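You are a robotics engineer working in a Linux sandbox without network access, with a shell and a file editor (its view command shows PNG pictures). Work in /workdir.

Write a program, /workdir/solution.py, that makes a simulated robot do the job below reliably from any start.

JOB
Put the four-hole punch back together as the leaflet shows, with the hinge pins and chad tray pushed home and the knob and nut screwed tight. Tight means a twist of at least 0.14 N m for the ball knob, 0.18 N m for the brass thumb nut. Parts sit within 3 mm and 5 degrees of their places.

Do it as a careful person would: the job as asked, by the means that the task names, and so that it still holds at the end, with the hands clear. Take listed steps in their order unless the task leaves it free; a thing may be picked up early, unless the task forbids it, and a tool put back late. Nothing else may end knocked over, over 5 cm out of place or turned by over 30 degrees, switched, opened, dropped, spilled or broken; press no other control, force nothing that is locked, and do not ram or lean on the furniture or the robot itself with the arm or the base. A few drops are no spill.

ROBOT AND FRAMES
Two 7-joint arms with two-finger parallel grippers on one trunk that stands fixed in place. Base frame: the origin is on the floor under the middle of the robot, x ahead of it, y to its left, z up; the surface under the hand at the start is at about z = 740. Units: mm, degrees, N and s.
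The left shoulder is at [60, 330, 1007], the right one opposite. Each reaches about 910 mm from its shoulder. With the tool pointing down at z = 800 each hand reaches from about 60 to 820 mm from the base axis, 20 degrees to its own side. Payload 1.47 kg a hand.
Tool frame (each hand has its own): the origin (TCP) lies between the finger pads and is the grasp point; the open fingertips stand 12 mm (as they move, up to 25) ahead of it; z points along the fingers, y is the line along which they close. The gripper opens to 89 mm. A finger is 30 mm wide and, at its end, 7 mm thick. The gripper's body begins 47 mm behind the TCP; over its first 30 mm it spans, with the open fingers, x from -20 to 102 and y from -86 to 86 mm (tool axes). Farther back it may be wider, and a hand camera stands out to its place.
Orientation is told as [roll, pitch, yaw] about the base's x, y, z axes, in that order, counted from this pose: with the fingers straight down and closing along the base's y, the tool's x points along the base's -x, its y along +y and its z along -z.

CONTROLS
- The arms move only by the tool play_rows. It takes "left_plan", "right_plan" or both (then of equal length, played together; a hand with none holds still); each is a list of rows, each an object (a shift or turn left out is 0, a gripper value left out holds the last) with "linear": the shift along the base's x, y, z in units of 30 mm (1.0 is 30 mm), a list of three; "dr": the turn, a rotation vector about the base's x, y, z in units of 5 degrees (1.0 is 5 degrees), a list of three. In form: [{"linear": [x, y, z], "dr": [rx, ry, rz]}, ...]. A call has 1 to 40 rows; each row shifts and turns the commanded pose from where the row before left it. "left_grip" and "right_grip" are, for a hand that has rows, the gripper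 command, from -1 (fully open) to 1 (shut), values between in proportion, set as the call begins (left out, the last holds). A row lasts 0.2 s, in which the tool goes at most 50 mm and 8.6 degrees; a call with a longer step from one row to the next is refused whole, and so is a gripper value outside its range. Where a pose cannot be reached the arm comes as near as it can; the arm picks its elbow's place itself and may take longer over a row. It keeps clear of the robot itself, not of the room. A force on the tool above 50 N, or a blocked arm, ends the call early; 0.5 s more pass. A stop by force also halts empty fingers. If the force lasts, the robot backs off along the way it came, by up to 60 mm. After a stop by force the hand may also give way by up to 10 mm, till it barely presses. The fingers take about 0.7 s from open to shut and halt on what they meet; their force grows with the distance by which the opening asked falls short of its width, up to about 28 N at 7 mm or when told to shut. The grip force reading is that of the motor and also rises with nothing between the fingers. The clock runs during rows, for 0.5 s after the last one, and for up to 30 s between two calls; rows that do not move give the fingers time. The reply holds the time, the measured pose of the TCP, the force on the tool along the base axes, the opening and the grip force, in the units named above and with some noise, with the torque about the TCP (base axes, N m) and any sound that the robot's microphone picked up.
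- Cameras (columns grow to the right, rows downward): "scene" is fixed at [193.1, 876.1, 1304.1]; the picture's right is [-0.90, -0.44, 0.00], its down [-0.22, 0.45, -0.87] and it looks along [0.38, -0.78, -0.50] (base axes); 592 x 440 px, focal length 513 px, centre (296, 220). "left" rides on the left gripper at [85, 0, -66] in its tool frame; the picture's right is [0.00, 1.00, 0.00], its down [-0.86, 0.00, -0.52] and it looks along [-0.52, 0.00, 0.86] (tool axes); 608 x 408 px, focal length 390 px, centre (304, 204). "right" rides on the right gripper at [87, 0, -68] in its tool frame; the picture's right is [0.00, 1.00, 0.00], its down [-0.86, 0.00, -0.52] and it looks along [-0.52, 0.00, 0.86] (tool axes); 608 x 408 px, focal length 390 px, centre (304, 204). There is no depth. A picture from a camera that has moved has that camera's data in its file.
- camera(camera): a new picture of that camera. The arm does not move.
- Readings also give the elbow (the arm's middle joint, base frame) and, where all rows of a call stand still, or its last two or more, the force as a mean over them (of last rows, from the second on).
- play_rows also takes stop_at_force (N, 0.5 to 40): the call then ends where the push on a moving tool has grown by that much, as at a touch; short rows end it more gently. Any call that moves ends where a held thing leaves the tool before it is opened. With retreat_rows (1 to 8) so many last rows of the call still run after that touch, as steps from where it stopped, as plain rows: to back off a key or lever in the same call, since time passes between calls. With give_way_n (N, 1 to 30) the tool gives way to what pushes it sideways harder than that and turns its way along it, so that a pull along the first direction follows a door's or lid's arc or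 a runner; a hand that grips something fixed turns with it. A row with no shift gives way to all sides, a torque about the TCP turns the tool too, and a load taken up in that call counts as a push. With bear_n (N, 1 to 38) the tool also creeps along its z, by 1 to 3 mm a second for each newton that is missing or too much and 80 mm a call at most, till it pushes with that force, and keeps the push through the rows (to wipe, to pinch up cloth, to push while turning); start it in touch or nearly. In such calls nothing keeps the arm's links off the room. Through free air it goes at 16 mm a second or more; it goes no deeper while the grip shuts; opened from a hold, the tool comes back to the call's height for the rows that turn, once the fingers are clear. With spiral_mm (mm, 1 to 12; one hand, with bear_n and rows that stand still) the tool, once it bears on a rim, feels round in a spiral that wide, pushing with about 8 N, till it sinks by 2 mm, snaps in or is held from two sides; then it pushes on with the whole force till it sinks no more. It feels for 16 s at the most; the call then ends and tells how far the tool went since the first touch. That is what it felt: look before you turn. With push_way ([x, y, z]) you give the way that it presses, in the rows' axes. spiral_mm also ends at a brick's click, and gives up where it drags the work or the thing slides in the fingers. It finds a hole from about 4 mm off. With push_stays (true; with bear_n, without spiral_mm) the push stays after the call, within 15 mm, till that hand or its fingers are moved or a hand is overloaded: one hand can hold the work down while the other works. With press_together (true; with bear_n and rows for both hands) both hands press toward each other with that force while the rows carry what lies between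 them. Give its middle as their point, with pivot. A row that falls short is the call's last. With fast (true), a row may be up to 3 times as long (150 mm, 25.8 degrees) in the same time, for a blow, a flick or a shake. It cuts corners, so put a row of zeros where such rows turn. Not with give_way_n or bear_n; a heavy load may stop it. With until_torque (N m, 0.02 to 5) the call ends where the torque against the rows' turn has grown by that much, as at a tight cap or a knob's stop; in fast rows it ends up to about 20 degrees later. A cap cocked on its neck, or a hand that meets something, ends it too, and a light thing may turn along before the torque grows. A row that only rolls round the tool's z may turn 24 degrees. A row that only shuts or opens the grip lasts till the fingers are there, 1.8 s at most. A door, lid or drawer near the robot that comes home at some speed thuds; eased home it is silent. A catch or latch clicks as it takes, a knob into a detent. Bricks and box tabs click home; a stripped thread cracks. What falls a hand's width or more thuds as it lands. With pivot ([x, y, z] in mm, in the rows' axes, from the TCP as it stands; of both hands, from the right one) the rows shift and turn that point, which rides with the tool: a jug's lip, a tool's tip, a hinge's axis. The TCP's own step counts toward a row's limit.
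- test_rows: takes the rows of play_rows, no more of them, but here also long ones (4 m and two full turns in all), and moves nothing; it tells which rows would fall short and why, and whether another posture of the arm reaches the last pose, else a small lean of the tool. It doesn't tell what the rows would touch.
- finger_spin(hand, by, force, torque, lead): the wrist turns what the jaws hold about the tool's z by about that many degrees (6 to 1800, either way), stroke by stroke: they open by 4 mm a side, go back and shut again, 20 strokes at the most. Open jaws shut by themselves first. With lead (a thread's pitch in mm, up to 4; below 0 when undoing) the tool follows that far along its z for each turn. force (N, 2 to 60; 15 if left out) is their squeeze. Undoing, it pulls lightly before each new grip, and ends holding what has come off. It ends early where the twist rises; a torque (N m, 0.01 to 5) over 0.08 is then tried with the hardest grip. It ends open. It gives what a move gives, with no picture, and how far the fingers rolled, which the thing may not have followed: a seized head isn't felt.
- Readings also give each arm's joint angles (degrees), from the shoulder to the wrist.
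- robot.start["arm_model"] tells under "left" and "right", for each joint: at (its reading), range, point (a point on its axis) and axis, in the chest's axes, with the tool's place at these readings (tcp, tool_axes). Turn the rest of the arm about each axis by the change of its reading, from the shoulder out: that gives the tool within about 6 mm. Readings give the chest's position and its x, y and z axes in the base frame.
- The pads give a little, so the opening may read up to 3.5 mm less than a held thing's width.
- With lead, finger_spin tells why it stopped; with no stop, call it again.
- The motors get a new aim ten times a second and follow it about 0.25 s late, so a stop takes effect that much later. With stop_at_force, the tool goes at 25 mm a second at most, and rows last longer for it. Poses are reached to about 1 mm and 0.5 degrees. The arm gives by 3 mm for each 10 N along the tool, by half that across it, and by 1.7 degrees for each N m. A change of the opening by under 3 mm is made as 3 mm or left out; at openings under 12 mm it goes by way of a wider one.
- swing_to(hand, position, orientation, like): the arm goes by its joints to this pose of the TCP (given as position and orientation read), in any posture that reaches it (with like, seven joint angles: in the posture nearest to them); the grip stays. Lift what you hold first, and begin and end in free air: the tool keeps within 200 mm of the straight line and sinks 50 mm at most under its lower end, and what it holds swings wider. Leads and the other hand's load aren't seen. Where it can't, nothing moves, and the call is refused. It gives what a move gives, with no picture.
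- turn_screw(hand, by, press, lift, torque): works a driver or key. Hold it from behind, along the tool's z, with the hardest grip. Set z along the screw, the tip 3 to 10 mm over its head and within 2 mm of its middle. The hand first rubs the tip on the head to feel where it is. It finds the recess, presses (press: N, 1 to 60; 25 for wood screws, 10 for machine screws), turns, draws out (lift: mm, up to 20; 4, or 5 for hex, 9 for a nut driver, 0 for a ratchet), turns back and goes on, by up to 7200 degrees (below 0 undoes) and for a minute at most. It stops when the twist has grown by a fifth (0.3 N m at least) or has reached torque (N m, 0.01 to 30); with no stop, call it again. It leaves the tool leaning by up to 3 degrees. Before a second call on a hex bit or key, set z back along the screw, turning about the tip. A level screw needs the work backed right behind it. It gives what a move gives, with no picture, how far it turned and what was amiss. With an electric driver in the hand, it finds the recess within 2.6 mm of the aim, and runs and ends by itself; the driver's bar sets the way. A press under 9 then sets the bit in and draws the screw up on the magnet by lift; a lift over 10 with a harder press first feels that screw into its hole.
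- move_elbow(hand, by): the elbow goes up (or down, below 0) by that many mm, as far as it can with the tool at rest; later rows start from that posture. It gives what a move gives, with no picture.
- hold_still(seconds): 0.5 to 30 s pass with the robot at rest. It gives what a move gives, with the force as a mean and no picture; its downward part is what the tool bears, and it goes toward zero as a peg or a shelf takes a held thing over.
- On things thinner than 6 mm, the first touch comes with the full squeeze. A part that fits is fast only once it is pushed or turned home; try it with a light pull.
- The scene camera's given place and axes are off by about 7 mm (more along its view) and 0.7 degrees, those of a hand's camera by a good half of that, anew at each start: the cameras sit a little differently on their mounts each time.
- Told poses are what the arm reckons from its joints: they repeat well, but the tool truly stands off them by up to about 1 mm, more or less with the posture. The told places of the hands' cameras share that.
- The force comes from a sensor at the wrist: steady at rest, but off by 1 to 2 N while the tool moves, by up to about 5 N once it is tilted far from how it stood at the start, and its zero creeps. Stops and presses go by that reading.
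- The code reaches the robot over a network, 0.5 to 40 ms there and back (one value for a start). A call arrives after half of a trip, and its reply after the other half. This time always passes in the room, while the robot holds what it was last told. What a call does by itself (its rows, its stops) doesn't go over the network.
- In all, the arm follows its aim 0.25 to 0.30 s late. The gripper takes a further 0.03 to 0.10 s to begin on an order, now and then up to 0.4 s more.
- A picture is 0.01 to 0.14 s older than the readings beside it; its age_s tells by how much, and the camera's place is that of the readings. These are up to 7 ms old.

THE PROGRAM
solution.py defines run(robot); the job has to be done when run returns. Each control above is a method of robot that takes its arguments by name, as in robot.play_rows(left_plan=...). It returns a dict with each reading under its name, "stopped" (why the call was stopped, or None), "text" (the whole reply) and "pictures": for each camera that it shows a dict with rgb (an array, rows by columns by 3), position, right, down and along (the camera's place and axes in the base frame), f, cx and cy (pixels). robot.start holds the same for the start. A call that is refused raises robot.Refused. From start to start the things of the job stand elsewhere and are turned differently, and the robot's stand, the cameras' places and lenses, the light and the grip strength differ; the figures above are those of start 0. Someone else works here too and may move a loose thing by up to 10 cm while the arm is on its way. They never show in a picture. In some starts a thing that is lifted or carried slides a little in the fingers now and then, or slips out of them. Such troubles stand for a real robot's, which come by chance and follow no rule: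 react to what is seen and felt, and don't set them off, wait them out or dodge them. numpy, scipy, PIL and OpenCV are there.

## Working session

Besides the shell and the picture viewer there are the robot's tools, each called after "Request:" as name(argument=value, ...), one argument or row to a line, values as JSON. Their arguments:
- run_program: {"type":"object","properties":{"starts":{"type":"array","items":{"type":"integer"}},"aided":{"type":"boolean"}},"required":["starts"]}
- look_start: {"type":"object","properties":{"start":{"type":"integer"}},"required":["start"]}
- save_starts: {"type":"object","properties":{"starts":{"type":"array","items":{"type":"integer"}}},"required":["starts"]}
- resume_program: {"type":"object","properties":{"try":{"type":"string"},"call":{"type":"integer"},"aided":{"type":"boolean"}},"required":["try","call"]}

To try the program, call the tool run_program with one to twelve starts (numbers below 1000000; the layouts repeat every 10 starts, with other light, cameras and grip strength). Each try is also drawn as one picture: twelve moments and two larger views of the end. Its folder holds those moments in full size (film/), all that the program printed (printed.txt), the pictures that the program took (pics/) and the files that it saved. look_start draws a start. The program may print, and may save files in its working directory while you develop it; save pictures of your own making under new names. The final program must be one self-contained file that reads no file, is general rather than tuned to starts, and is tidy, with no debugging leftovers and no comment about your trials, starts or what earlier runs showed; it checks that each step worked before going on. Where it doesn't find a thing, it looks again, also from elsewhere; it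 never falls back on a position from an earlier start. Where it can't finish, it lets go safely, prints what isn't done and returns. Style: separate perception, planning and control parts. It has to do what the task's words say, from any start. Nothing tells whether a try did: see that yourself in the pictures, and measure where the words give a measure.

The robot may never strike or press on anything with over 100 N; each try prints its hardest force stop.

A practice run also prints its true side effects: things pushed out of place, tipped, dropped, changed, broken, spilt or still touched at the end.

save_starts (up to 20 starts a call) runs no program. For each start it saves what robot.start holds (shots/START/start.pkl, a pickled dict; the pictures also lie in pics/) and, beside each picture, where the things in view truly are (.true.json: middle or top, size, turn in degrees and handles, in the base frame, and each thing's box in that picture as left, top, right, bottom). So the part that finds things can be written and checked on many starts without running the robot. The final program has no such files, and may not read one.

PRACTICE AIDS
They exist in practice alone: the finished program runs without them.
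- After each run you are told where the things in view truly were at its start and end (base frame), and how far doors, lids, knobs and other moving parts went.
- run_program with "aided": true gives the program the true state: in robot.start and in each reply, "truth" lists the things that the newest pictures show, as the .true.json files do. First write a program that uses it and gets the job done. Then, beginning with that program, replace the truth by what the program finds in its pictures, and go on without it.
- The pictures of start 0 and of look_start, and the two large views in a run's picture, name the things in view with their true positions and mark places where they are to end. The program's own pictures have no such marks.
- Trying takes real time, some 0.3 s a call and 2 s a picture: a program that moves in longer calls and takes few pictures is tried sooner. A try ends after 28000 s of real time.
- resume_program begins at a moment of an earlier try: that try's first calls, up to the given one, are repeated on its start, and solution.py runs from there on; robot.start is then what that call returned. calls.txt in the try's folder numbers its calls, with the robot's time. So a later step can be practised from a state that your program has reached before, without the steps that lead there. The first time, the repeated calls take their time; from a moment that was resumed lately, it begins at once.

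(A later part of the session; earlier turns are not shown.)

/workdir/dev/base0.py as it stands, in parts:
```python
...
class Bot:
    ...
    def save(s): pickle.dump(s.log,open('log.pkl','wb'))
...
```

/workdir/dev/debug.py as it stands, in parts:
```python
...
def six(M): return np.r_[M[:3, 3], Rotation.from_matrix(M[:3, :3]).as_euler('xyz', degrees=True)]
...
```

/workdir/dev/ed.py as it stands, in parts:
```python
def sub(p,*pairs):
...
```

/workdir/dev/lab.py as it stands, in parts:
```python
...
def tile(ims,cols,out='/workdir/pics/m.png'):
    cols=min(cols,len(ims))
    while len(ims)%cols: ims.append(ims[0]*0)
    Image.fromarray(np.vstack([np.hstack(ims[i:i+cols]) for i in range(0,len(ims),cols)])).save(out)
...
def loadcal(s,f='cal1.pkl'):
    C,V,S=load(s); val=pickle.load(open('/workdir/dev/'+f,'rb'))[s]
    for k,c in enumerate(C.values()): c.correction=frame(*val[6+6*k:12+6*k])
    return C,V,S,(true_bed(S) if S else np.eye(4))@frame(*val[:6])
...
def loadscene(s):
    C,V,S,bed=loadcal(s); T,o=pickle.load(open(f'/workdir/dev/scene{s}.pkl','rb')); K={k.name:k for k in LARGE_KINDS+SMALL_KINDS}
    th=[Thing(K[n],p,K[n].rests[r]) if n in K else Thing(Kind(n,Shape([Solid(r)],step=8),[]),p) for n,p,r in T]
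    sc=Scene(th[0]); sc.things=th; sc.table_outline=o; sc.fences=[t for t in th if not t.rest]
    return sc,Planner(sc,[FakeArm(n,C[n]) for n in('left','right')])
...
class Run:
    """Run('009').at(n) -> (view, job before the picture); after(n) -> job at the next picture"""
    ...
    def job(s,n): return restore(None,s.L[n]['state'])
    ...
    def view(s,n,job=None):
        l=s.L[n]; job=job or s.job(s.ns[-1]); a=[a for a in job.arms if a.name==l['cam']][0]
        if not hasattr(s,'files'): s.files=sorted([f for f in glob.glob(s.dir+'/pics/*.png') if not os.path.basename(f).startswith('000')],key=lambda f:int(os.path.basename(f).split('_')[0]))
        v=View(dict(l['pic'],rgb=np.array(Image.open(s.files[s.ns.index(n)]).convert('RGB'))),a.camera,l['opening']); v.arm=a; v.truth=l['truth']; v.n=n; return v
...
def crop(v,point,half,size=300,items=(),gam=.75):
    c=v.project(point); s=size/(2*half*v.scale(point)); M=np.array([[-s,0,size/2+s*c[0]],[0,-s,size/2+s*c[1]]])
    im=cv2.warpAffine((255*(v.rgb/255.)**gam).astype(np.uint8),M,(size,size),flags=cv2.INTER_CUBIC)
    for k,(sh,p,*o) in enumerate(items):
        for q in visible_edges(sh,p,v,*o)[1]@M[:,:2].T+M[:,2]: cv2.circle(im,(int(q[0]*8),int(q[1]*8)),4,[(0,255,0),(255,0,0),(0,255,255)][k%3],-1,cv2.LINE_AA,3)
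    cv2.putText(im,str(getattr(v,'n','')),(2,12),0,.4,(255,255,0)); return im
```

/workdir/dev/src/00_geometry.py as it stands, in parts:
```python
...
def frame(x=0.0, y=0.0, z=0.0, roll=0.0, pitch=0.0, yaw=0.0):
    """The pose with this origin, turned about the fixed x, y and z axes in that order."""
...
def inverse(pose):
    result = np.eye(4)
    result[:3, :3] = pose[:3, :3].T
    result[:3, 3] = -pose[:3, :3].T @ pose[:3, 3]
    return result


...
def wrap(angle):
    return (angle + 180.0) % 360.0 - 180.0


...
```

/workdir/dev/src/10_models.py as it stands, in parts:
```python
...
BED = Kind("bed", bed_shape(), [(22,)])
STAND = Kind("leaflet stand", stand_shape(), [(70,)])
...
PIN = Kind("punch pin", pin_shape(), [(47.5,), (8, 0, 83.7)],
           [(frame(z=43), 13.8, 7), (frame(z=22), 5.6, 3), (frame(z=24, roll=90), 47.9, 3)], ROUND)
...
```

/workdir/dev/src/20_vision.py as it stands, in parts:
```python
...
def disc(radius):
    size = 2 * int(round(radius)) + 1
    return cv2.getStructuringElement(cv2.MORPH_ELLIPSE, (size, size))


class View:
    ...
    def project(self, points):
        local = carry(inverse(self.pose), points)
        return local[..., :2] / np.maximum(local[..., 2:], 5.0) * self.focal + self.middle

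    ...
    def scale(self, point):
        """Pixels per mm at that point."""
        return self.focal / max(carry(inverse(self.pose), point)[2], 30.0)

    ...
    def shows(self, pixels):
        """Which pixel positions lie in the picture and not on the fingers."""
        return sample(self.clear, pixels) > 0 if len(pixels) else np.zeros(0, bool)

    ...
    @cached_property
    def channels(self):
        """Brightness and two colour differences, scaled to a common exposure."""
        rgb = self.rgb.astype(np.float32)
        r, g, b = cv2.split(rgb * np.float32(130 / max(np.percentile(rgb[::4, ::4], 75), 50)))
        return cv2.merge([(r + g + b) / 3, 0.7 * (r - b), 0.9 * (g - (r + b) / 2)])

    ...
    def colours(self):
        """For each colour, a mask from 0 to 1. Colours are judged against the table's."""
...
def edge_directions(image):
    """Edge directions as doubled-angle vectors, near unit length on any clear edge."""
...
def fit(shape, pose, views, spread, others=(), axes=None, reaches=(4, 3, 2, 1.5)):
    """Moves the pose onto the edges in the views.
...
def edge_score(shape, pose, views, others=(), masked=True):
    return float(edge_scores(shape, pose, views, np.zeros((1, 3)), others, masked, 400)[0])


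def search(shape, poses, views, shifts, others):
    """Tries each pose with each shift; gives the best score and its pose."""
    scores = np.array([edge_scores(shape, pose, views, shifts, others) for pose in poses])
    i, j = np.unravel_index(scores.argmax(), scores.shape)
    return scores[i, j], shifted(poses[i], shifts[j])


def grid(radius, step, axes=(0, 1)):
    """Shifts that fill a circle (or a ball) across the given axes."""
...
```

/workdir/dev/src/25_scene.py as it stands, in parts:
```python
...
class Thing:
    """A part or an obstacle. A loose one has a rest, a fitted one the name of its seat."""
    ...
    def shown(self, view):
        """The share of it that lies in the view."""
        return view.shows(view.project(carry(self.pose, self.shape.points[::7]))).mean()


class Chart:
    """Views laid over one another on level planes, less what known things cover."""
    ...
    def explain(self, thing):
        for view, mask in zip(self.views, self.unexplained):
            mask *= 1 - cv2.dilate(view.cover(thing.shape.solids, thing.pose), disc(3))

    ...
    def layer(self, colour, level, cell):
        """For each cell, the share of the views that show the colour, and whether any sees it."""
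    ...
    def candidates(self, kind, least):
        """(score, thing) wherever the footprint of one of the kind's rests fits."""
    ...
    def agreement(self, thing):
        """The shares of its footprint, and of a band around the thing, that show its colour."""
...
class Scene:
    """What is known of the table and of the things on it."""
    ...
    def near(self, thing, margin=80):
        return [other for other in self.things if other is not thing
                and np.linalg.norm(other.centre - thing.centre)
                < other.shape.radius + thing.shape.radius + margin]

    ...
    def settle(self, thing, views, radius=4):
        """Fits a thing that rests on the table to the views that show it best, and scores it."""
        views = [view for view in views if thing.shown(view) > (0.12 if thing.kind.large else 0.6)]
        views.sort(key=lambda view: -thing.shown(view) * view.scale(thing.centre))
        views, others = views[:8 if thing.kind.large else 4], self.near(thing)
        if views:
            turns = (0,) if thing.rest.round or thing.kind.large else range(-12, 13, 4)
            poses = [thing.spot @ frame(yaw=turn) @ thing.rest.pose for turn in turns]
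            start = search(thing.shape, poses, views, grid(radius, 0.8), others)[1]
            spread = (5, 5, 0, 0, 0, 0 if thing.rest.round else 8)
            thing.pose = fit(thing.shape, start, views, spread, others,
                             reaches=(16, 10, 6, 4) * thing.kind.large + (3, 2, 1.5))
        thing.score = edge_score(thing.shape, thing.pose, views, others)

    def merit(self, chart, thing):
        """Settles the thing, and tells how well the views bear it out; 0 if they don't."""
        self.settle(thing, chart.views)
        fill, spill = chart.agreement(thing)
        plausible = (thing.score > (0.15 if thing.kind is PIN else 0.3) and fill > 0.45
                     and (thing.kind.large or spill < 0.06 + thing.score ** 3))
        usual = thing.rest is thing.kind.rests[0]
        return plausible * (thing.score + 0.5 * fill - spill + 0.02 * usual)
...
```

```bash
cd /workdir/dev; for f in build.py debug.py m1.py ed.py tr.sh lab.py t7.py t13.py; do echo "#### $f"; cat $f; done
```

```text
#### build.py
"""build.py final | build.py MAIN.py [RUN LABEL]"""
import sys,glob,pickle,base64
src=''.join(open(f).read() for f in sorted(glob.glob('/workdir/dev/src/*.py')))
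if sys.argv[1]!='final':
    st=None
    if len(sys.argv)>2:
        st=pickle.load(open(glob.glob(f'/workdir/runs/{sys.argv[2]}*')[0]+'/states.pkl','rb'))[sys.argv[3]]; print('resume at call',st['n']); st=base64.b64encode(pickle.dumps(st)).decode()
    src+=open('/workdir/dev/debug.py').read()+f'STATE={st!r}\nLABEL={sys.argv[-1]!r}\n'+open(sys.argv[1]).read()
open('/workdir/solution.py','w').write(src.rstrip('\n')+'\n'); compile(src,'s','exec')
#### debug.py


# ---------------------------------------------------------------- development harness
import pickle, base64, time, traceback
np.set_printoptions(precision=2, suppress=True, linewidth=200)
N = [0]; VLOG = []; STATES = {}; TRACE = open('trace.txt', 'w')
def T(*a): print(f'[{N[0]}]', *a, file=TRACE, flush=True)
def six(M): return np.r_[M[:3, 3], Rotation.from_matrix(M[:3, :3]).as_euler('xyz', degrees=True)]
KINDS = {k.name: k for k in LARGE_KINDS + SMALL_KINDS}
_call = Link.call
def call(self, control, **a):
    r = _call(self, control, **a); N[0] += 1
    h = a.get('hand') or a.get('camera') or ('left' if 'left_plan' in a else 'right')
    if control == 'camera':
        VLOG.append(dict(n=N[0], cam=h, pic={k: v for k, v in r['pictures'][h].items() if k != 'rgb'}, opening=self.readings[h + '_width'], truth=r.get('truth'), state=snap(JOB[0])))
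    else:
        extra = {k: v for k, v in r.items() if not k.startswith(('left_', 'right_', 'chest', 'left joints', 'right joints', 'stopped in')) and k not in ('t', 'text', 'pictures', 'truth') and v}
        if 'stopped' in extra: extra['stopped'] = extra['stopped'].replace("the force on the tool changed by as much as was asked; the commanded pose now lies on the row's line, as far along as the tool got", 'touch')
        a = {k: np.round(v, 2).tolist() if isinstance(v, (float, list)) and not k.endswith('plan') else v for k, v in a.items()}
        T(r.get('t'), control[:6], h[0], len(a.get(h + '_plan', [])), {k: v for k, v in a.items() if not k.endswith('plan')} or '', r[h + '_position'], r[h + '_orientation'], 'F', r[h + '_force'], 'M', r[h + '_moment'], 'w', r[h + '_width'], r[h + '_finger_force'], 'j7', r[h + '_joint angles'][6], 'el', r[h + '_elbow'][2], extra or '')
    return r
Link.call = call
def snap(job):
    th = lambda t: (t.kind.name, t.pose.copy(), t.kind.rests.index(t.rest) if t.rest else None, t.seat, t.score, None if t.kind.name in KINDS else t.shape.corners)
    sc = job.scene
    return dict(n=N[0], done=list(job.done), focus=getattr(job, 'focus', None), things=sc and [th(t) for t in sc.things], outline=sc and sc.table_outline, table=sc and sc.table,
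                arms=[dict({k: v for k, v in vars(a).items() if k not in ('link', 'reach', 'camera', 'load', 'last_view')}, shoulder=a.reach.shoulder, cam=dict(vars(a.camera)), load=a.load and th(a.load)) for a in job.arms])
def restore(robot, st):
    def th(n, p, r, place, score, corners):
        k = KINDS.get(n) or Kind(n, Shape([Solid(corners)], step=8), [])
        t = Thing(k, p, None if r is None else k.rests[r]); t.seat = place; t.score = score; return t
    job = Job.__new__(Job); job.link = robot and Link(robot); job.arms = []
    for d in st['arms']:
        d = dict(d); a = Arm.__new__(Arm); a.link = job.link; a.reach = Reach(d.pop('shoulder')); a.camera = Camera.__new__(Camera); vars(a.camera).update(d.pop('cam'))
        a.way_out = None; a.berth = tool_pose((330, 480 * a.reach.side, 1050), 60 * a.reach.side); a.first_joints = [53.7, -18.6, -15.6, 117.8, -5.0, 80.2, -140.2]; vars(a).update(d); a.load = a.load and th(*a.load); job.arms.append(a)
    things = [th(*t) for t in st['things']]; job.scene = sc = Scene(things[0]); sc.things = things; sc.table_outline = st['outline']; sc.table = st['table']
    sc.fences = [t for t in things if t.kind.name not in KINDS]; job.planner = Planner(sc, job.arms); N[0] = st['n']; job.done = st.get('done'); job.focus = st.get('focus')
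    return job
def wrap_method(cls, name, before=None, after=None):
    f = getattr(cls, name)
    def g(self, *a, **k):
        x = before and before(self, *a, **k); t = time.process_time(); r = f(self, *a, **k)
        if after: after(self, x, r, time.process_time() - t, *a, **k)
        return r
    setattr(cls, name, g)
JOB = [None]
def mark(label): STATES[label] = snap(JOB[0]); T('=====', label)
for _m in ('install', 'start_tray'): wrap_method(Job, _m, lambda j, seat: mark(seat.name))
for _m in ('tighten', 'push_tray'): wrap_method(Job, _m, lambda j, seat: mark('finish ' + seat.name))
wrap_method(Job, 'recover', lambda j: (T('TROUBLE'), print(f' at call {N[0]}'), mark(f'recover {N[0]}')))
wrap_method(Job, 'pick', lambda j, th, r: T('pick', th.kind.name, th.centre, r.arm.name, round(r.cost, 1), tool_angles(r.pick), tool_angles(r.put), r.grasp.held[:3, 3]))
wrap_method(Scene, 'refit', lambda s, *r: s.bed.pose, lambda s, x, r, t, *q: T('refit', six(inverse(x) @ s.bed.pose), round(s.bed.score, 2)))
wrap_method(Job, 'study_load', lambda j, a: a.held, lambda j, x, r, t, a: T('held', a.held[:3, 3] - x[:3, 3], turn_between(x, a.held), round(a.load.score, 2)))
wrap_method(Scene, 'confirms', lambda s, th, v: th.pose, lambda s, x, r, t, th, v: T('confirms', th.kind.name, six(inverse(x) @ th.pose), round(th.score, 2), r))
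wrap_method(Scene, 'shortfall', None, lambda s, x, r, t, seat, v: T('shortfall', seat.name, np.round(r, 2)))
wrap_method(Scene, 'update', None, lambda s, x, r, t, *a: T('update %.0fs' % t, ' '.join('%s(%d,%d)%d/%.2f' % (t.kind.name.split()[-1][:4], *t.centre[:2], t.kind.rests.index(t.rest), t.score) for t in s.things if t.rest)))
wrap_method(Job, 'insert', lambda j, a, tool, *r, **k: T('insert', tool[:3, 3], tool_angles(tool)))
_cal = calibrate
def calibrate(v, s, p):
    r = _cal(v, s, p); T('calibrate', six(p), six(r), round(edge_score(s, r, v), 2)); return r
wrap_method(Scene, 'look_for', None, lambda s, x, r, t, k, *a: T('look_for', k.name, '%.0fs' % t, [(round(c, 2), th.centre.round().tolist(), k.rests.index(th.rest)) for c, th in sorted(r, key=first)[:-4:-1]]))
wrap_method(Scene, 'shows_fitted', None, lambda s, x, r, t, seat, *a: r or T('NOT FITTED', seat.name))
wrap_method(Planner, 'stopover', None, lambda s, x, r, t, *a: T('stopover %.0fs' % t, r[0] and round(r[0].cost, 1)))
def run(robot):
    try:
        if STATE: JOB[0] = restore(robot, pickle.loads(base64.b64decode(STATE)))
        else: JOB[0] = Job(robot)
        main(JOB[0])
    except Exception: print(traceback.format_exc()[-(70 if 'Lost' in traceback.format_exc() else 600):])
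    finally:
        pickle.dump(VLOG, open('views.pkl', 'wb')); pickle.dump(STATES, open('states.pkl', 'wb'))
#### m1.py
def main(job):
    if not STATE: job.explore()
    elif LABEL.startswith('recover'): job.recover()
    job.assemble()
    for a in job.arms: job.park(a)
    mark('end')
#### ed.py
def sub(p,*pairs):
    p=[f for f in __import__('glob').glob('/workdir/dev/src/'+p+'*')+['/workdir/dev/'+p]][0]; s=open(p).read()
    for a,b in zip(pairs[::2],pairs[1::2]):
        if isinstance(a,tuple):
            i=s.index(a[0]); j=s.index(a[1],i) if a[1] else len(s); s=s[:i]+b+s[j:]
        else:
            assert a in s,(p,a); s=s.replace(a,b)
    open(p,'w').write(s)
#### tr.sh
#!/bin/bash
# tr.sh RUN START : compact trace
sed -e "s/{'stop_at_force': /{/" -e 's/play_r //' -e 's/array(//g' -e 's/np.float64//g' -e 's/ M \[[^]]*\]//' -e 's/, /,/g' -e 's/  */ /g' -e "s/'stopped': 'stopped in //" -e "s/'[a-z]*_grip'/g/" /workdir/runs/$1*$2/trace.txt
#### lab.py
import sys,pickle,glob,time,os
for f in sorted(glob.glob('/workdir/dev/src/*.py')): exec(compile(open(f).read(),f,'exec'))
from PIL import Image
np.set_printoptions(precision=2,suppress=True,linewidth=170)
def rundir(s): return sorted(glob.glob(f'/workdir/runs/*_start{s}'))[0] if isinstance(s,int) else '/workdir/runs/'+s
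def load(s):
    d=rundir(s); L=pickle.load(open(d+'/log.pkl','rb')); C={}; V=[]
    for l in L:
        h=l['cam']; st=l['state']
        if h not in C: C[h]=Camera(l['pic'],frame(*st[h+'_position'],*st[h+'_orientation'])@TOOL_DOWN)
        v=View(l['pic'],C[h],st[h+'_width']); v.tag=l.get('tag'); v.hand=h; V.append(v)
    for i in ((5,15) if len(V)==20 else (28,36)): V[i].learn_table()
    S=pickle.load(open(d+'/start.pkl','rb')) if os.path.exists(d+'/start.pkl') else None
    return C,V,S
def true_bed(S):
    t=[t for t in S['truth'] if t['name']=='punch bed'][0]
    return frame(*t['centre'][:2],t['foot_top_z'][0],yaw=t['yaw']+90)@frame(-5.5)
def tile(ims,cols,out='/workdir/pics/m.png'):
    cols=min(cols,len(ims))
    while len(ims)%cols: ims.append(ims[0]*0)
    Image.fromarray(np.vstack([np.hstack(ims[i:i+cols]) for i in range(0,len(ims),cols)])).save(out)
def overlay(items,size=300,cols=6,out='/workdir/pics/m.png',masked=True,gam=.7,pad=20):
    ims=[]
    for shape,pose,v in items:
        p,px,n=visible_edges(shape,pose,v,masked=masked)
        if not len(px): continue
        c=(px.min(0)+px.max(0))/2; s=size/(np.ptp(px,axis=0).max()+pad)
        M=np.array([[-s,0,size/2+s*c[0]],[0,-s,size/2+s*c[1]]])
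        im=cv2.warpAffine((255*(v.rgb/255.)**gam).astype(np.uint8),M,(size,size),flags=cv2.INTER_CUBIC)
        for q in px@M[:,:2].T+M[:,2]: cv2.circle(im,(int(q[0]*8),int(q[1]*8)),5,(0,255,0),-1,cv2.LINE_AA,3)
        ims.append(im)
    tile(ims,cols,out)
def fitdims(name,make,dims,pose,views,spread=(9,9,0.01,0,0,9),ds=3,reaches=(6,5,4,3,2,2,1.5,1.5),per=0.15):
    keys=list(dims); d0=np.array([dims[k] for k in keys],float); n=len(keys); val=np.zeros(6+n+3*len(views))
    mk=lambda v:make(**dict(zip(keys,d0+v[6:6+n])))
    P=lambda v,i:shifted(frame(*pose[:3,3])@frame(*v[:6])@frame(*-pose[:3,3])@pose,v[6+n+3*i:9+n+3*i] if i is not None else 0)
    from scipy.spatial import cKDTree
    for r in reaches:
        sh=mk(val); ms=[Matches(sh,P(val,i),v,r) for i,v in enumerate(views)]
        D=[]
        for k in range(n):
            v2=val.copy(); v2[6+k]+=1e-3; s2=mk(v2); t=cKDTree(s2.points)
            D.append([np.clip((s2.points[t.query(m.points)[1]]-m.points)/1e-3,-3,3) for m in ms])
        base=[m.points.copy() for m in ms]; v0=val.copy()
        def err(v):
            o=[]
            for i,m in enumerate(ms):
                m.points=base[i]+sum(D[k][i]*(v[6+k]-v0[6+k]) for k in range(n)); o.append(m.errors(P(v,i)))
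            return np.concatenate(o)
        val=solve(err,np.concatenate([m.weights for m in ms]),val,np.r_[spread,[ds]*n,[per]*3*len(views)],.7*r)
    T=P(val,None); print(name,T[:3,3],round(bearing(T[:,0]),2),{k:round(float(x),2) for k,x in zip(keys,d0+val[6:6+n])},'res',np.median(abs(err(val))).round(2))
    fitdims.per=val[6+n:].reshape(-1,3); fitdims.dims=d0+val[6:6+n]
    return [(mk(val),P(val,i),v) for i,v in enumerate(views)]
def loadcal(s,f='cal1.pkl'):
    C,V,S=load(s); val=pickle.load(open('/workdir/dev/'+f,'rb'))[s]
    for k,c in enumerate(C.values()): c.correction=frame(*val[6+6*k:12+6*k])
    return C,V,S,(true_bed(S) if S else np.eye(4))@frame(*val[:6])
class FakeArm:
    def __init__(s,n,cam):
        k=1 if n=='left' else -1; s.name=n; s.reach=Reach(np.array([60,330*k,1007.])); s.load=None; s.parked=True; s.aim=s.pose=tool_pose([330,k*480,1050],k*60); s.camera=cam; s.opening=89; s.last_joint=-140
def loadscene(s):
    C,V,S,bed=loadcal(s); T,o=pickle.load(open(f'/workdir/dev/scene{s}.pkl','rb')); K={k.name:k for k in LARGE_KINDS+SMALL_KINDS}
    th=[Thing(K[n],p,K[n].rests[r]) if n in K else Thing(Kind(n,Shape([Solid(r)],step=8),[]),p) for n,p,r in T]
    sc=Scene(th[0]); sc.things=th; sc.table_outline=o; sc.fences=[t for t in th if not t.rest]
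    return sc,Planner(sc,[FakeArm(n,C[n]) for n in('left','right')])
_src=open('/workdir/dev/debug.py').read(); N=[0]; KINDS={k.name:k for k in LARGE_KINDS+SMALL_KINDS}
exec(_src[_src.index('def restore'):_src.index('def wrap_method')]); exec(_src[_src.index('def six'):_src.index('KINDS =')])
class Run:
    """Run('009').at(n) -> (view, job before the picture); after(n) -> job at the next picture"""
    def __init__(s,name): s.dir=glob.glob(f'/workdir/runs/{name}*')[0]; s.L={l['n']:l for l in pickle.load(open(s.dir+'/views.pkl','rb'))}; s.ns=sorted(s.L)
    def job(s,n): return restore(None,s.L[n]['state'])
    def after(s,n): return s.job(s.ns[min(s.ns.index(n)+1,len(s.ns)-1)])
    def view(s,n,job=None):
        l=s.L[n]; job=job or s.job(s.ns[-1]); a=[a for a in job.arms if a.name==l['cam']][0]
        if not hasattr(s,'files'): s.files=sorted([f for f in glob.glob(s.dir+'/pics/*.png') if not os.path.basename(f).startswith('000')],key=lambda f:int(os.path.basename(f).split('_')[0]))
        v=View(dict(l['pic'],rgb=np.array(Image.open(s.files[s.ns.index(n)]).convert('RGB'))),a.camera,l['opening']); v.arm=a; v.truth=l['truth']; v.n=n; return v
    def at(s,n): j=s.job(n); return s.view(n,j),j
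def crop(v,point,half,size=300,items=(),gam=.75):
    c=v.project(point); s=size/(2*half*v.scale(point)); M=np.array([[-s,0,size/2+s*c[0]],[0,-s,size/2+s*c[1]]])
    im=cv2.warpAffine((255*(v.rgb/255.)**gam).astype(np.uint8),M,(size,size),flags=cv2.INTER_CUBIC)
    for k,(sh,p,*o) in enumerate(items):
        for q in visible_edges(sh,p,v,*o)[1]@M[:,:2].T+M[:,2]: cv2.circle(im,(int(q[0]*8),int(q[1]*8)),4,[(0,255,0),(255,0,0),(0,255,255)][k%3],-1,cv2.LINE_AA,3)
    cv2.putText(im,str(getattr(v,'n','')),(2,12),0,.4,(255,255,0)); return im
#### t7.py
exec(open('/workdir/dev/lab.py').read())
out={}
for s in map(int,sys.argv[1:]):
    C,V,S,bed=loadcal(s); V=[V[i] for i in(0,5,6,7,8,9,10,15,16,17,18,19)]
    t=time.time(); sc=Scene(Thing(BED,bed,BED.rests[0])); sc.update(V,bed[:3,3]+[0,40,0],np.array([380,640]))
    miss=[(u['name'],u['centre'],min([round(np.linalg.norm(u['centre']-th.centre),1) for th in sc.things])) for u in S['truth'] if u['name']!='punch bed' and not any(u['name'].endswith(th.kind.name) and np.linalg.norm(u['centre']-th.centre)<4 for th in sc.things)]
    print(s,round(time.time()-t),' '.join(k.name.split()[-1]+':'+','.join('%d'%(th.score*100)+('/%d'%k.rests.index(th.rest) if k.rests.index(th.rest) else '') for th in sc.loose(k)) for k in LARGE_KINDS[1:]+SMALL_KINDS),[carry(inverse(bed),th.centre)[:2].round() for th in sc.things if not th.rest or th.kind is STAND],miss)
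    pickle.dump(([(th.kind.name,th.pose,th.kind.rests.index(th.rest) if th.rest else th.shape.corners) for th in sc.things],sc.table_outline),open(f'scene{s}.pkl','wb'))
#### t13.py
exec(open('/workdir/dev/lab.py').read())
def show(sc): print(' '.join('%s(%d,%d)%d/%.2f' % (t.kind.name.split()[-1][:4], *t.centre[:2], t.kind.rests.index(t.rest), t.score) for t in sc.things if t.rest))
r,ns,K=sys.argv[1],eval(sys.argv[2]),eval(sys.argv[3])
R=Run(r); j=R.job(ns[-1]); V=[R.view(n,j) for n in ns]; sc=j.scene; c=np.array([*j.focus[:2],sc.table]); old=list(sc.things)
t=time.time(); sc.update(V,c,220); print('%.1fs'%(time.time()-t),end=' '); show(sc)
sc.things=[x for x in sc.things if x in old or x.kind is not K]
for k in [K]+[eval(a) for a in sys.argv[4:]]:
    t=time.time(); f=sc.look_for(k,V,c,220); print(k.name,'%.1fs'%(time.time()-t),len(f),[(round(s,2),th.centre.round().tolist(),k.rests.index(th.rest)) for s,th in sorted(f,key=first)[:-4:-1]])
```

```bash
cd /workdir/dev; (python t7.py 61 64 & python t7.py 68 69; wait) 2>&1 | cut -c1-700
```

```text
68 10 stand:72 tray:67 plate:70 rack:78 knob:79 head:60,59,61,57 stop:73 nut:79 pin:48,50 spring:66,62,67,67 pin:58,53,49 [array([190., -22.]), array([ 64., 664.])] [('punch pin', [685.0, 272.0, 753.0], np.float64(87.0))]
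69 11 stand:70 tray:60 plate:70 rack:82 knob:76 head:58,51,59,59,32/3 stop:70 nut:77 pin:49,51 spring:63,65,64,63 pin:43,54,57,51 [array([193.,  10.]), array([ 72., 685.])] []
61 12 stand:50 tray:68 plate:70 rack:75 knob:77 head:58,60,57,58,30/2 stop:70 nut:75 pin:52,50 spring:66,61,63,63 pin:48,60,50,48 [array([192.,   2.]), array([ 98., 684.])] []
64 10 stand:34 tray:64 plate:68 rack:78 knob:75 head:62,55,62 stop:78 nut:77 pin:52,45 spring:62,63,66,58 pin:42,48,46 [array([184., -81.]), array([ 43., 677.]), array([200., 173.])] [('punch head', [738.0, -260.0, 757.0], np.float64(96.2)), ('punch pin', [818.0, 264.0, 768.0], np.float64(80.4))]
```

```bash
cd /workdir/dev; cat > t14.py <<'E'
exec(open('/workdir/dev/lab.py').read())
for s in map(int,sys.argv[1:]):
    C,V,S,bed=loadcal(s); V=[V[i] for i in(0,5,6,7,8,9,10,15,16,17,18,19)]
    sc=Scene(Thing(BED,bed,BED.rests[0])); ch=Chart(V,sc.table,bed[:3,3]+[0,40,0],np.array([380,640])); ch.explain(sc.bed)
    f=sorted(ch.candidates(STAND,0.2),key=first)[-8:]
    for c,t in f:
        p=six(inverse(bed)@t.pose)[[0,1,5]]; m=sc.merit(ch,t); print(s,round(c,2),p,six(inverse(bed)@t.pose)[[0,1,5]],round(t.score,2),round(m,2))
    L=ch.layer('any',70,4.0)[0]; Image.fromarray(np.uint8(np.hstack([L,L**4])*255)).save('/workdir/pics/m.png')
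E
python t14.py 61 64
```

```text
61 0.38 [-356.62  392.06    6.16] [-351.76  396.51    1.7 ] 0.11 -0.0
61 0.43 [-380.83 -388.59    6.16] [-391.29 -390.96    6.72] 0.07 0.0
61 0.49 [ -28.39 -416.04  -83.84] [ -30.81 -420.36  -82.85] 0.02 0.0
61 0.49 [89.65 86.63 -3.84] [95.58 83.28 -3.5 ] 0.21 0.0
61 0.5 [  72.06 -397.62  -88.84] [  67.2  -398.    -88.57] -0.02 0.0
61 0.53 [87.19 10.57 -3.84] [91.01  8.48 -3.51] 0.51 0.93
61 0.53 [  11.23 -631.37   81.16] [  20.87 -638.37   86.54] 0.07 0.0
61 0.59 [-143.57 -417.99  -88.84] [-136.36 -432.5   -88.35] 0.03 0.0
64 0.4 [  23.29 -639.2    80.79] [  19.87 -636.92   79.5 ] -0.01 0.0
64 0.4 [  69.53 -458.47  -84.21] [  88.36 -469.13  -85.67] 0.02 0.0
64 0.4 [  87.97 -248.35   10.79] [  92.16 -235.48    9.23] 0.06 0.0
64 0.4 [193.94 395.52  -4.21] [216.21 402.79  -5.51] 0.15 0.0
64 0.44 [-355.51 -372.14   -4.21] [-352.59 -375.82   -4.97] -0.01 0.0
64 0.45 [-156.91 -625.69   80.79] [-168.97 -635.43   75.96] -0.02 0.0
64 0.47 [ 72.6  -87.81   5.79] [ 82.86 -81.55   0.31] 0.34 0.6
64 0.52 [ 63.44 -31.13   0.79] [ 43.9  -29.38   0.3 ] 0.22 0.0
```

View /workdir/pics/m.png

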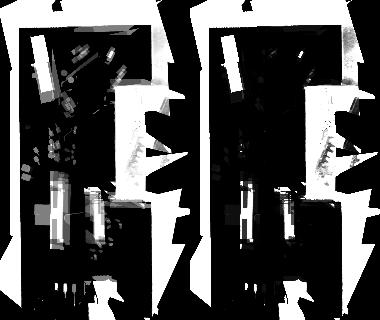

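```bash
cd /workdir/dev; cat > /tmp/e.py <<'E'
from ed import sub
sub('25',("        if views:\n            turns = (0,)","        thing.score = edge_score(thing.shape, thing.pose, views, others)"),'''        spread = (5, 5, 0, 0, 0, 0 if thing.rest.round else 8)
        if views and thing.kind.large:
            pose = fit(thing.shape, thing.pose, views, spread, others, reaches=(16, 10, 6, 4, 3, 2))
            slides = np.vstack([np.outer(np.arange(-90, 90), pose[:3, k]) for k in (0, 1)])
            pose = search(thing.shape, [pose], views, slides, others)[1]
            thing.pose = fit(thing.shape, pose, views, spread, others)
        elif views:
            poses = [thing.spot @ frame(yaw=turn) @ thing.rest.pose
                     for turn in ((0,) if thing.rest.round else range(-12, 13, 4))]
            pose = search(thing.shape, poses, views, grid(radius, 0.8), others)[1]
            thing.pose = fit(thing.shape, pose, views, spread, others, reaches=(3, 2, 1.5))
''')
E
PYTHONPATH=. python /tmp/e.py; python t14.py 61 64 | awk '$NF>0'
cat > t15.py <<'E'
exec(open('/workdir/dev/lab.py').read())
C,V,S,bed=loadcal(68); V=[V[i] for i in(0,5,6,7,8,9,10,15,16,17,18,19)]
sc,pl=loadscene(68); ch=Chart(V,sc.table,np.array([685,272,sc.table]),60)
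for t in sc.things: ch.explain(t)
print([u for u in S['truth'] if u['name']=='punch pin' and u['centre'][0]==685])
f=sorted(ch.candidates(PIN,0.3),key=first)[-6:]; its=[]
for c,t in f:
    p=six(t.spot)[[0,1,5]]; a=ch.agreement(t); m=sc.merit(ch,t); print(round(c,2),PIN.rests.index(t.rest),p,a,six(t.spot)[[0,1,5]],round(t.score,2),ch.agreement(t),round(m,2)); its.append((t.score,t))
t=max(its,key=first)[1]
tile([crop(v,t.centre,35,220,[(t.shape,t.pose)]) for v in V if t.shown(v)>.6],4)
E
python t15.py
```

```text
61 0.49 [89.65 86.63 -3.84] [91.01  8.4  -3.52] 0.5 0.93
61 0.53 [87.19 10.57 -3.84] [91.01  8.48 -3.51] 0.51 0.93
64 0.47 [ 72.6  -87.81   5.79] [ 82.65 -29.17   0.29] 0.6 1.03
64 0.52 [ 63.44 -31.13   0.79] [ 82.65 -29.17   0.29] 0.6 1.03
[{'name': 'punch pin', 'centre': [685.0, 272.0, 753.0], 'size': [14.0, 14.0, 48.0], 'yaw': -170.0, 'tilt': 84, 'foot_top_z': [743.0, 764.0]}]
0.31 1 [725.5 213.5 180. ] [0.54 0.07] [ 723.52  216.72 -172.28] 0.02 [0.44 0.08] 0.0
0.31 1 [ 700.  293. -165.] [0.35 0.03] [ 704.47  292.89 -171.07] 0.08 [0.23 0.04] 0.0
0.57 1 [685.  270.5  90. ] [0.59 0.01] [685.58 271.96  99.45] 0.22 [0.61 0.  ] 0.52
```

View /workdir/pics/m.png

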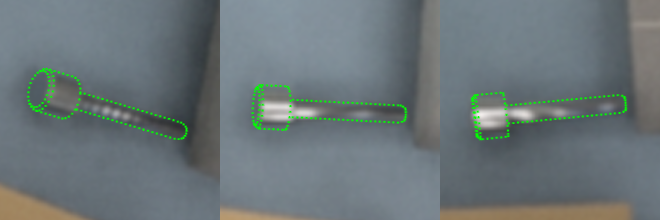

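```bash
cd /workdir/dev; cat > t16.py <<'E'
exec(open('/workdir/dev/lab.py').read())
R=Run('025_start67'); ns=[214,216,218]; j=R.job(ns[-1]); V=[R.view(n,j) for n in ns]; sc=j.scene
u=[u for u in V[-1].truth if u['name']=='punch pin' and abs(u['centre'][0]-438)<3]; print(u)
c=np.array(u[0]['centre'])
ims=[crop(v,c,40,220) for v in V]
for v in V:
    r=v.rgb; v.rgb=np.uint8(np.dstack([v.colours['grey']*255]*3)); ims.append(crop(v,c,40,220)); v.rgb=r
tile(ims,3)
print(R.ns[R.ns.index(218):])
E
python t16.py
```

```text
[{'name': 'punch pin', 'centre': [438.0, -184.0, 753.0], 'size': [14.0, 14.0, 48.0], 'yaw': 28.0, 'tilt': 84, 'foot_top_z': [741.0, 765.0]}]
[218, 221, 227, 229, 234, 237, 243, 245, 250, 253, 259, 261, 266, 268, 270, 272, 276, 279, 282, 285, 288, 291, 294, 297, 300]
```

View /workdir/pics/m.png

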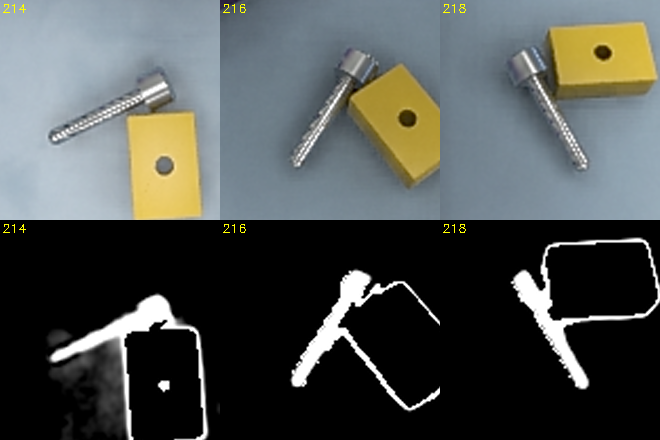

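```bash
cd /workdir/dev; cat > t16.py <<'E'
exec(open('/workdir/dev/lab.py').read())
R=Run('025_start67'); ns=[214,216,218]; j=R.job(ns[-1]); V=[R.view(n,j) for n in ns]; sc=j.scene
c=np.array([438,-184,753.])
ch=Chart(V,sc.table,c,60)
for t in sc.things: ch.explain(t)
f=sorted(ch.candidates(PIN,0.3),key=first)[-6:]; its=[]
for c,t in f:
    p=six(t.spot)[[0,1,5]]; a=ch.agreement(t); m=sc.merit(ch,t); print(round(c,2),PIN.rests.index(t.rest),p,a,six(t.spot)[[0,1,5]],round(t.score,2),ch.agreement(t),round(m,2)); its.append((t.score,t))
t=max(its,key=first)[1]
ims=[crop(v,t.centre,35,300,[(t.shape,t.pose)]) for v in V if t.shown(v)>.6]
tile(ims,3)
E
python t16.py
```

```text
0.33 1 [ 429.  -164.5  -60. ] [0.33 0.01] [ 426.24 -169.02  -69.73] 0.1 [0.15 0.04] 0.0
0.35 1 [ 438.  -182.5  120. ] [0.47 0.01] [ 441.08 -182.07  110.17] 0.14 [0.28 0.04] 0.0
```

View /workdir/pics/m.png

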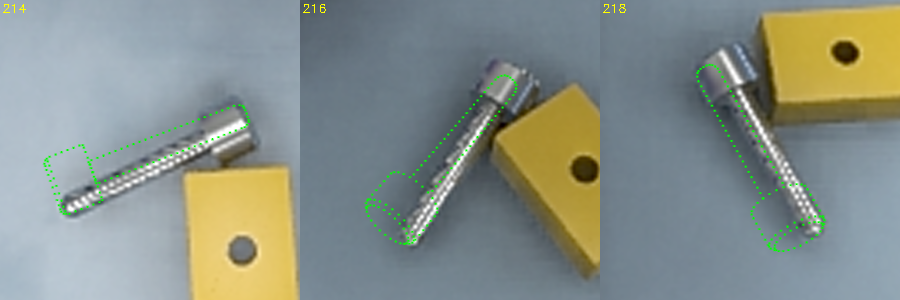

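```bash
cd /workdir/dev; cat > t17.py <<'E'
exec(open('/workdir/dev/lab.py').read())
def tones(rgb,s=0.7):
    r, g, b = cv2.split(np.log(cv2.GaussianBlur(rgb.astype(np.float32), (0, 0), s) + 6))
    return cv2.merge([(r + g + b) / 3, r - b, (r + b) / 2 - g])
def slender(v,c):
    k=2*int(20*v.scale(c))+1
    d=(tones(v.rgb)-tones(cv2.medianBlur(v.rgb,k)))/np.float32([0.3,0.15,0.12])
    return cv2.morphologyEx(np.clip(np.linalg.norm(d,axis=2),0.3,1)/.7-3/7,cv2.MORPH_CLOSE,disc(1))
ims=[]
R=Run('025_start67'); ns=[214,216,218]; j=R.job(ns[-1]); A=[(R.view(n,j),np.array([438,-184,753.])) for n in ns]
C,V,S,bed=loadcal(68); c=np.array([685,272,753.]); A+=[(v,c) for v in V if v.shows(v.project(c[None]))[0]][:3]
for f in (None,slender):
  for v,c in A:
    r=v.rgb
    if f: v.rgb=np.uint8(np.dstack([f(v,c)*255]*3))
    ims.append(crop(v,c,40,160,gam=1)); v.rgb=r
tile(ims,6)
E
python t17.py
```

```text
(no output)
```

View /workdir/pics/m.png

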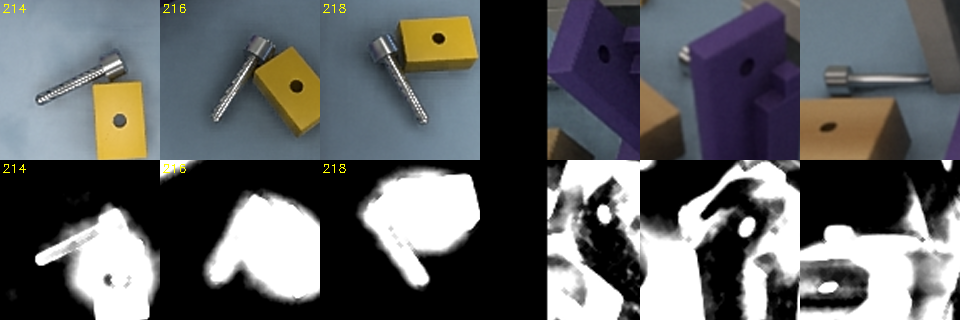

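```bash
cd /workdir/dev; cat > t17.py <<'E'
exec(open('/workdir/dev/lab.py').read())
cases=[]
R=Run('025_start67'); ns=[214,216,218]; j=R.job(ns[-1]); cases.append(([R.view(n,j) for n in ns],np.array([438,-184,753.]),j.scene))
C,V,S,bed=loadcal(68); sc,_=loadscene(68); V=[V[i] for i in(0,5,6,7,8,9,10,15,16,17,18,19)]; c=np.array([685,272,753.]); cases.append(([v for v in V if v.shows(v.project(c[None]))[0]],c,sc))
def a(v): return v.channels
def b(v):
    l,w,m=cv2.split(v.tones-v.camera.table_tones); return cv2.merge([np.minimum(l,0)*100,np.minimum(w,0.2)*100])
def c_(v):
    return cv2.morphologyEx(v.channels,cv2.MORPH_OPEN,disc(3))
def d(v):
    l,w,m=cv2.split(v.channels)
    return cv2.merge([cv2.morphologyEx(l,cv2.MORPH_OPEN,disc(3)),2*w,m])
ims=[]
for V,c,sc in cases:
    sc.things=[t for t in sc.things if np.linalg.norm(t.centre-c)>8]
    for f in (a,b,c_,d):
        for v in V:
            v.__dict__.pop('channels',None); x=f(v); v.directions=edge_directions(x); v.channels=x
        rest=PIN.rests[1]; o=sc.near(Thing(PIN,frame(*c)),30); res=[]
        for yaw in range(0,360,4):
            s,p=search(PIN.shape,[frame(c[0],c[1],sc.table,yaw=yaw)@rest.pose],V,grid(5,.7),o); res.append((s,yaw,p))
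        s,yaw,p=max(res,key=first); s2=max(r[0] for r in res if abs(wrap(r[1]-yaw))>90)
        t=Thing(PIN,p,rest); sc.settle(t,V); print(f.__name__,round(s,2),yaw,'flip',round(s2,2),six(t.spot)[[0,1,5]],round(t.score,2))
        ims.append(crop(V[-1],c,35,240,[(t.shape,t.pose)]))
tile(ims,4)
E
python t17.py
```

```text
a 0.32 296 flip 0.17 [ 441.51 -182.05  -63.62] 0.31
b 0.34 296 flip 0.18 [ 441.5  -182.09  -64.4 ] 0.33
c_ 0.38 292 flip 0.18 [ 437.87 -183.97  -65.33] 0.39
d 0.44 292 flip 0.19 [ 437.66 -184.02  -66.  ] 0.45
a 0.22 100 flip 0.21 [685.58 271.98  99.51] 0.22
b 0.26 100 flip 0.24 [685.55 272.86 101.43] 0.28
c_ 0.24 100 flip 0.21 [685.36 272.34  99.19] 0.23
d 0.32 100 flip 0.25 [685.16 272.56 100.24] 0.34
```

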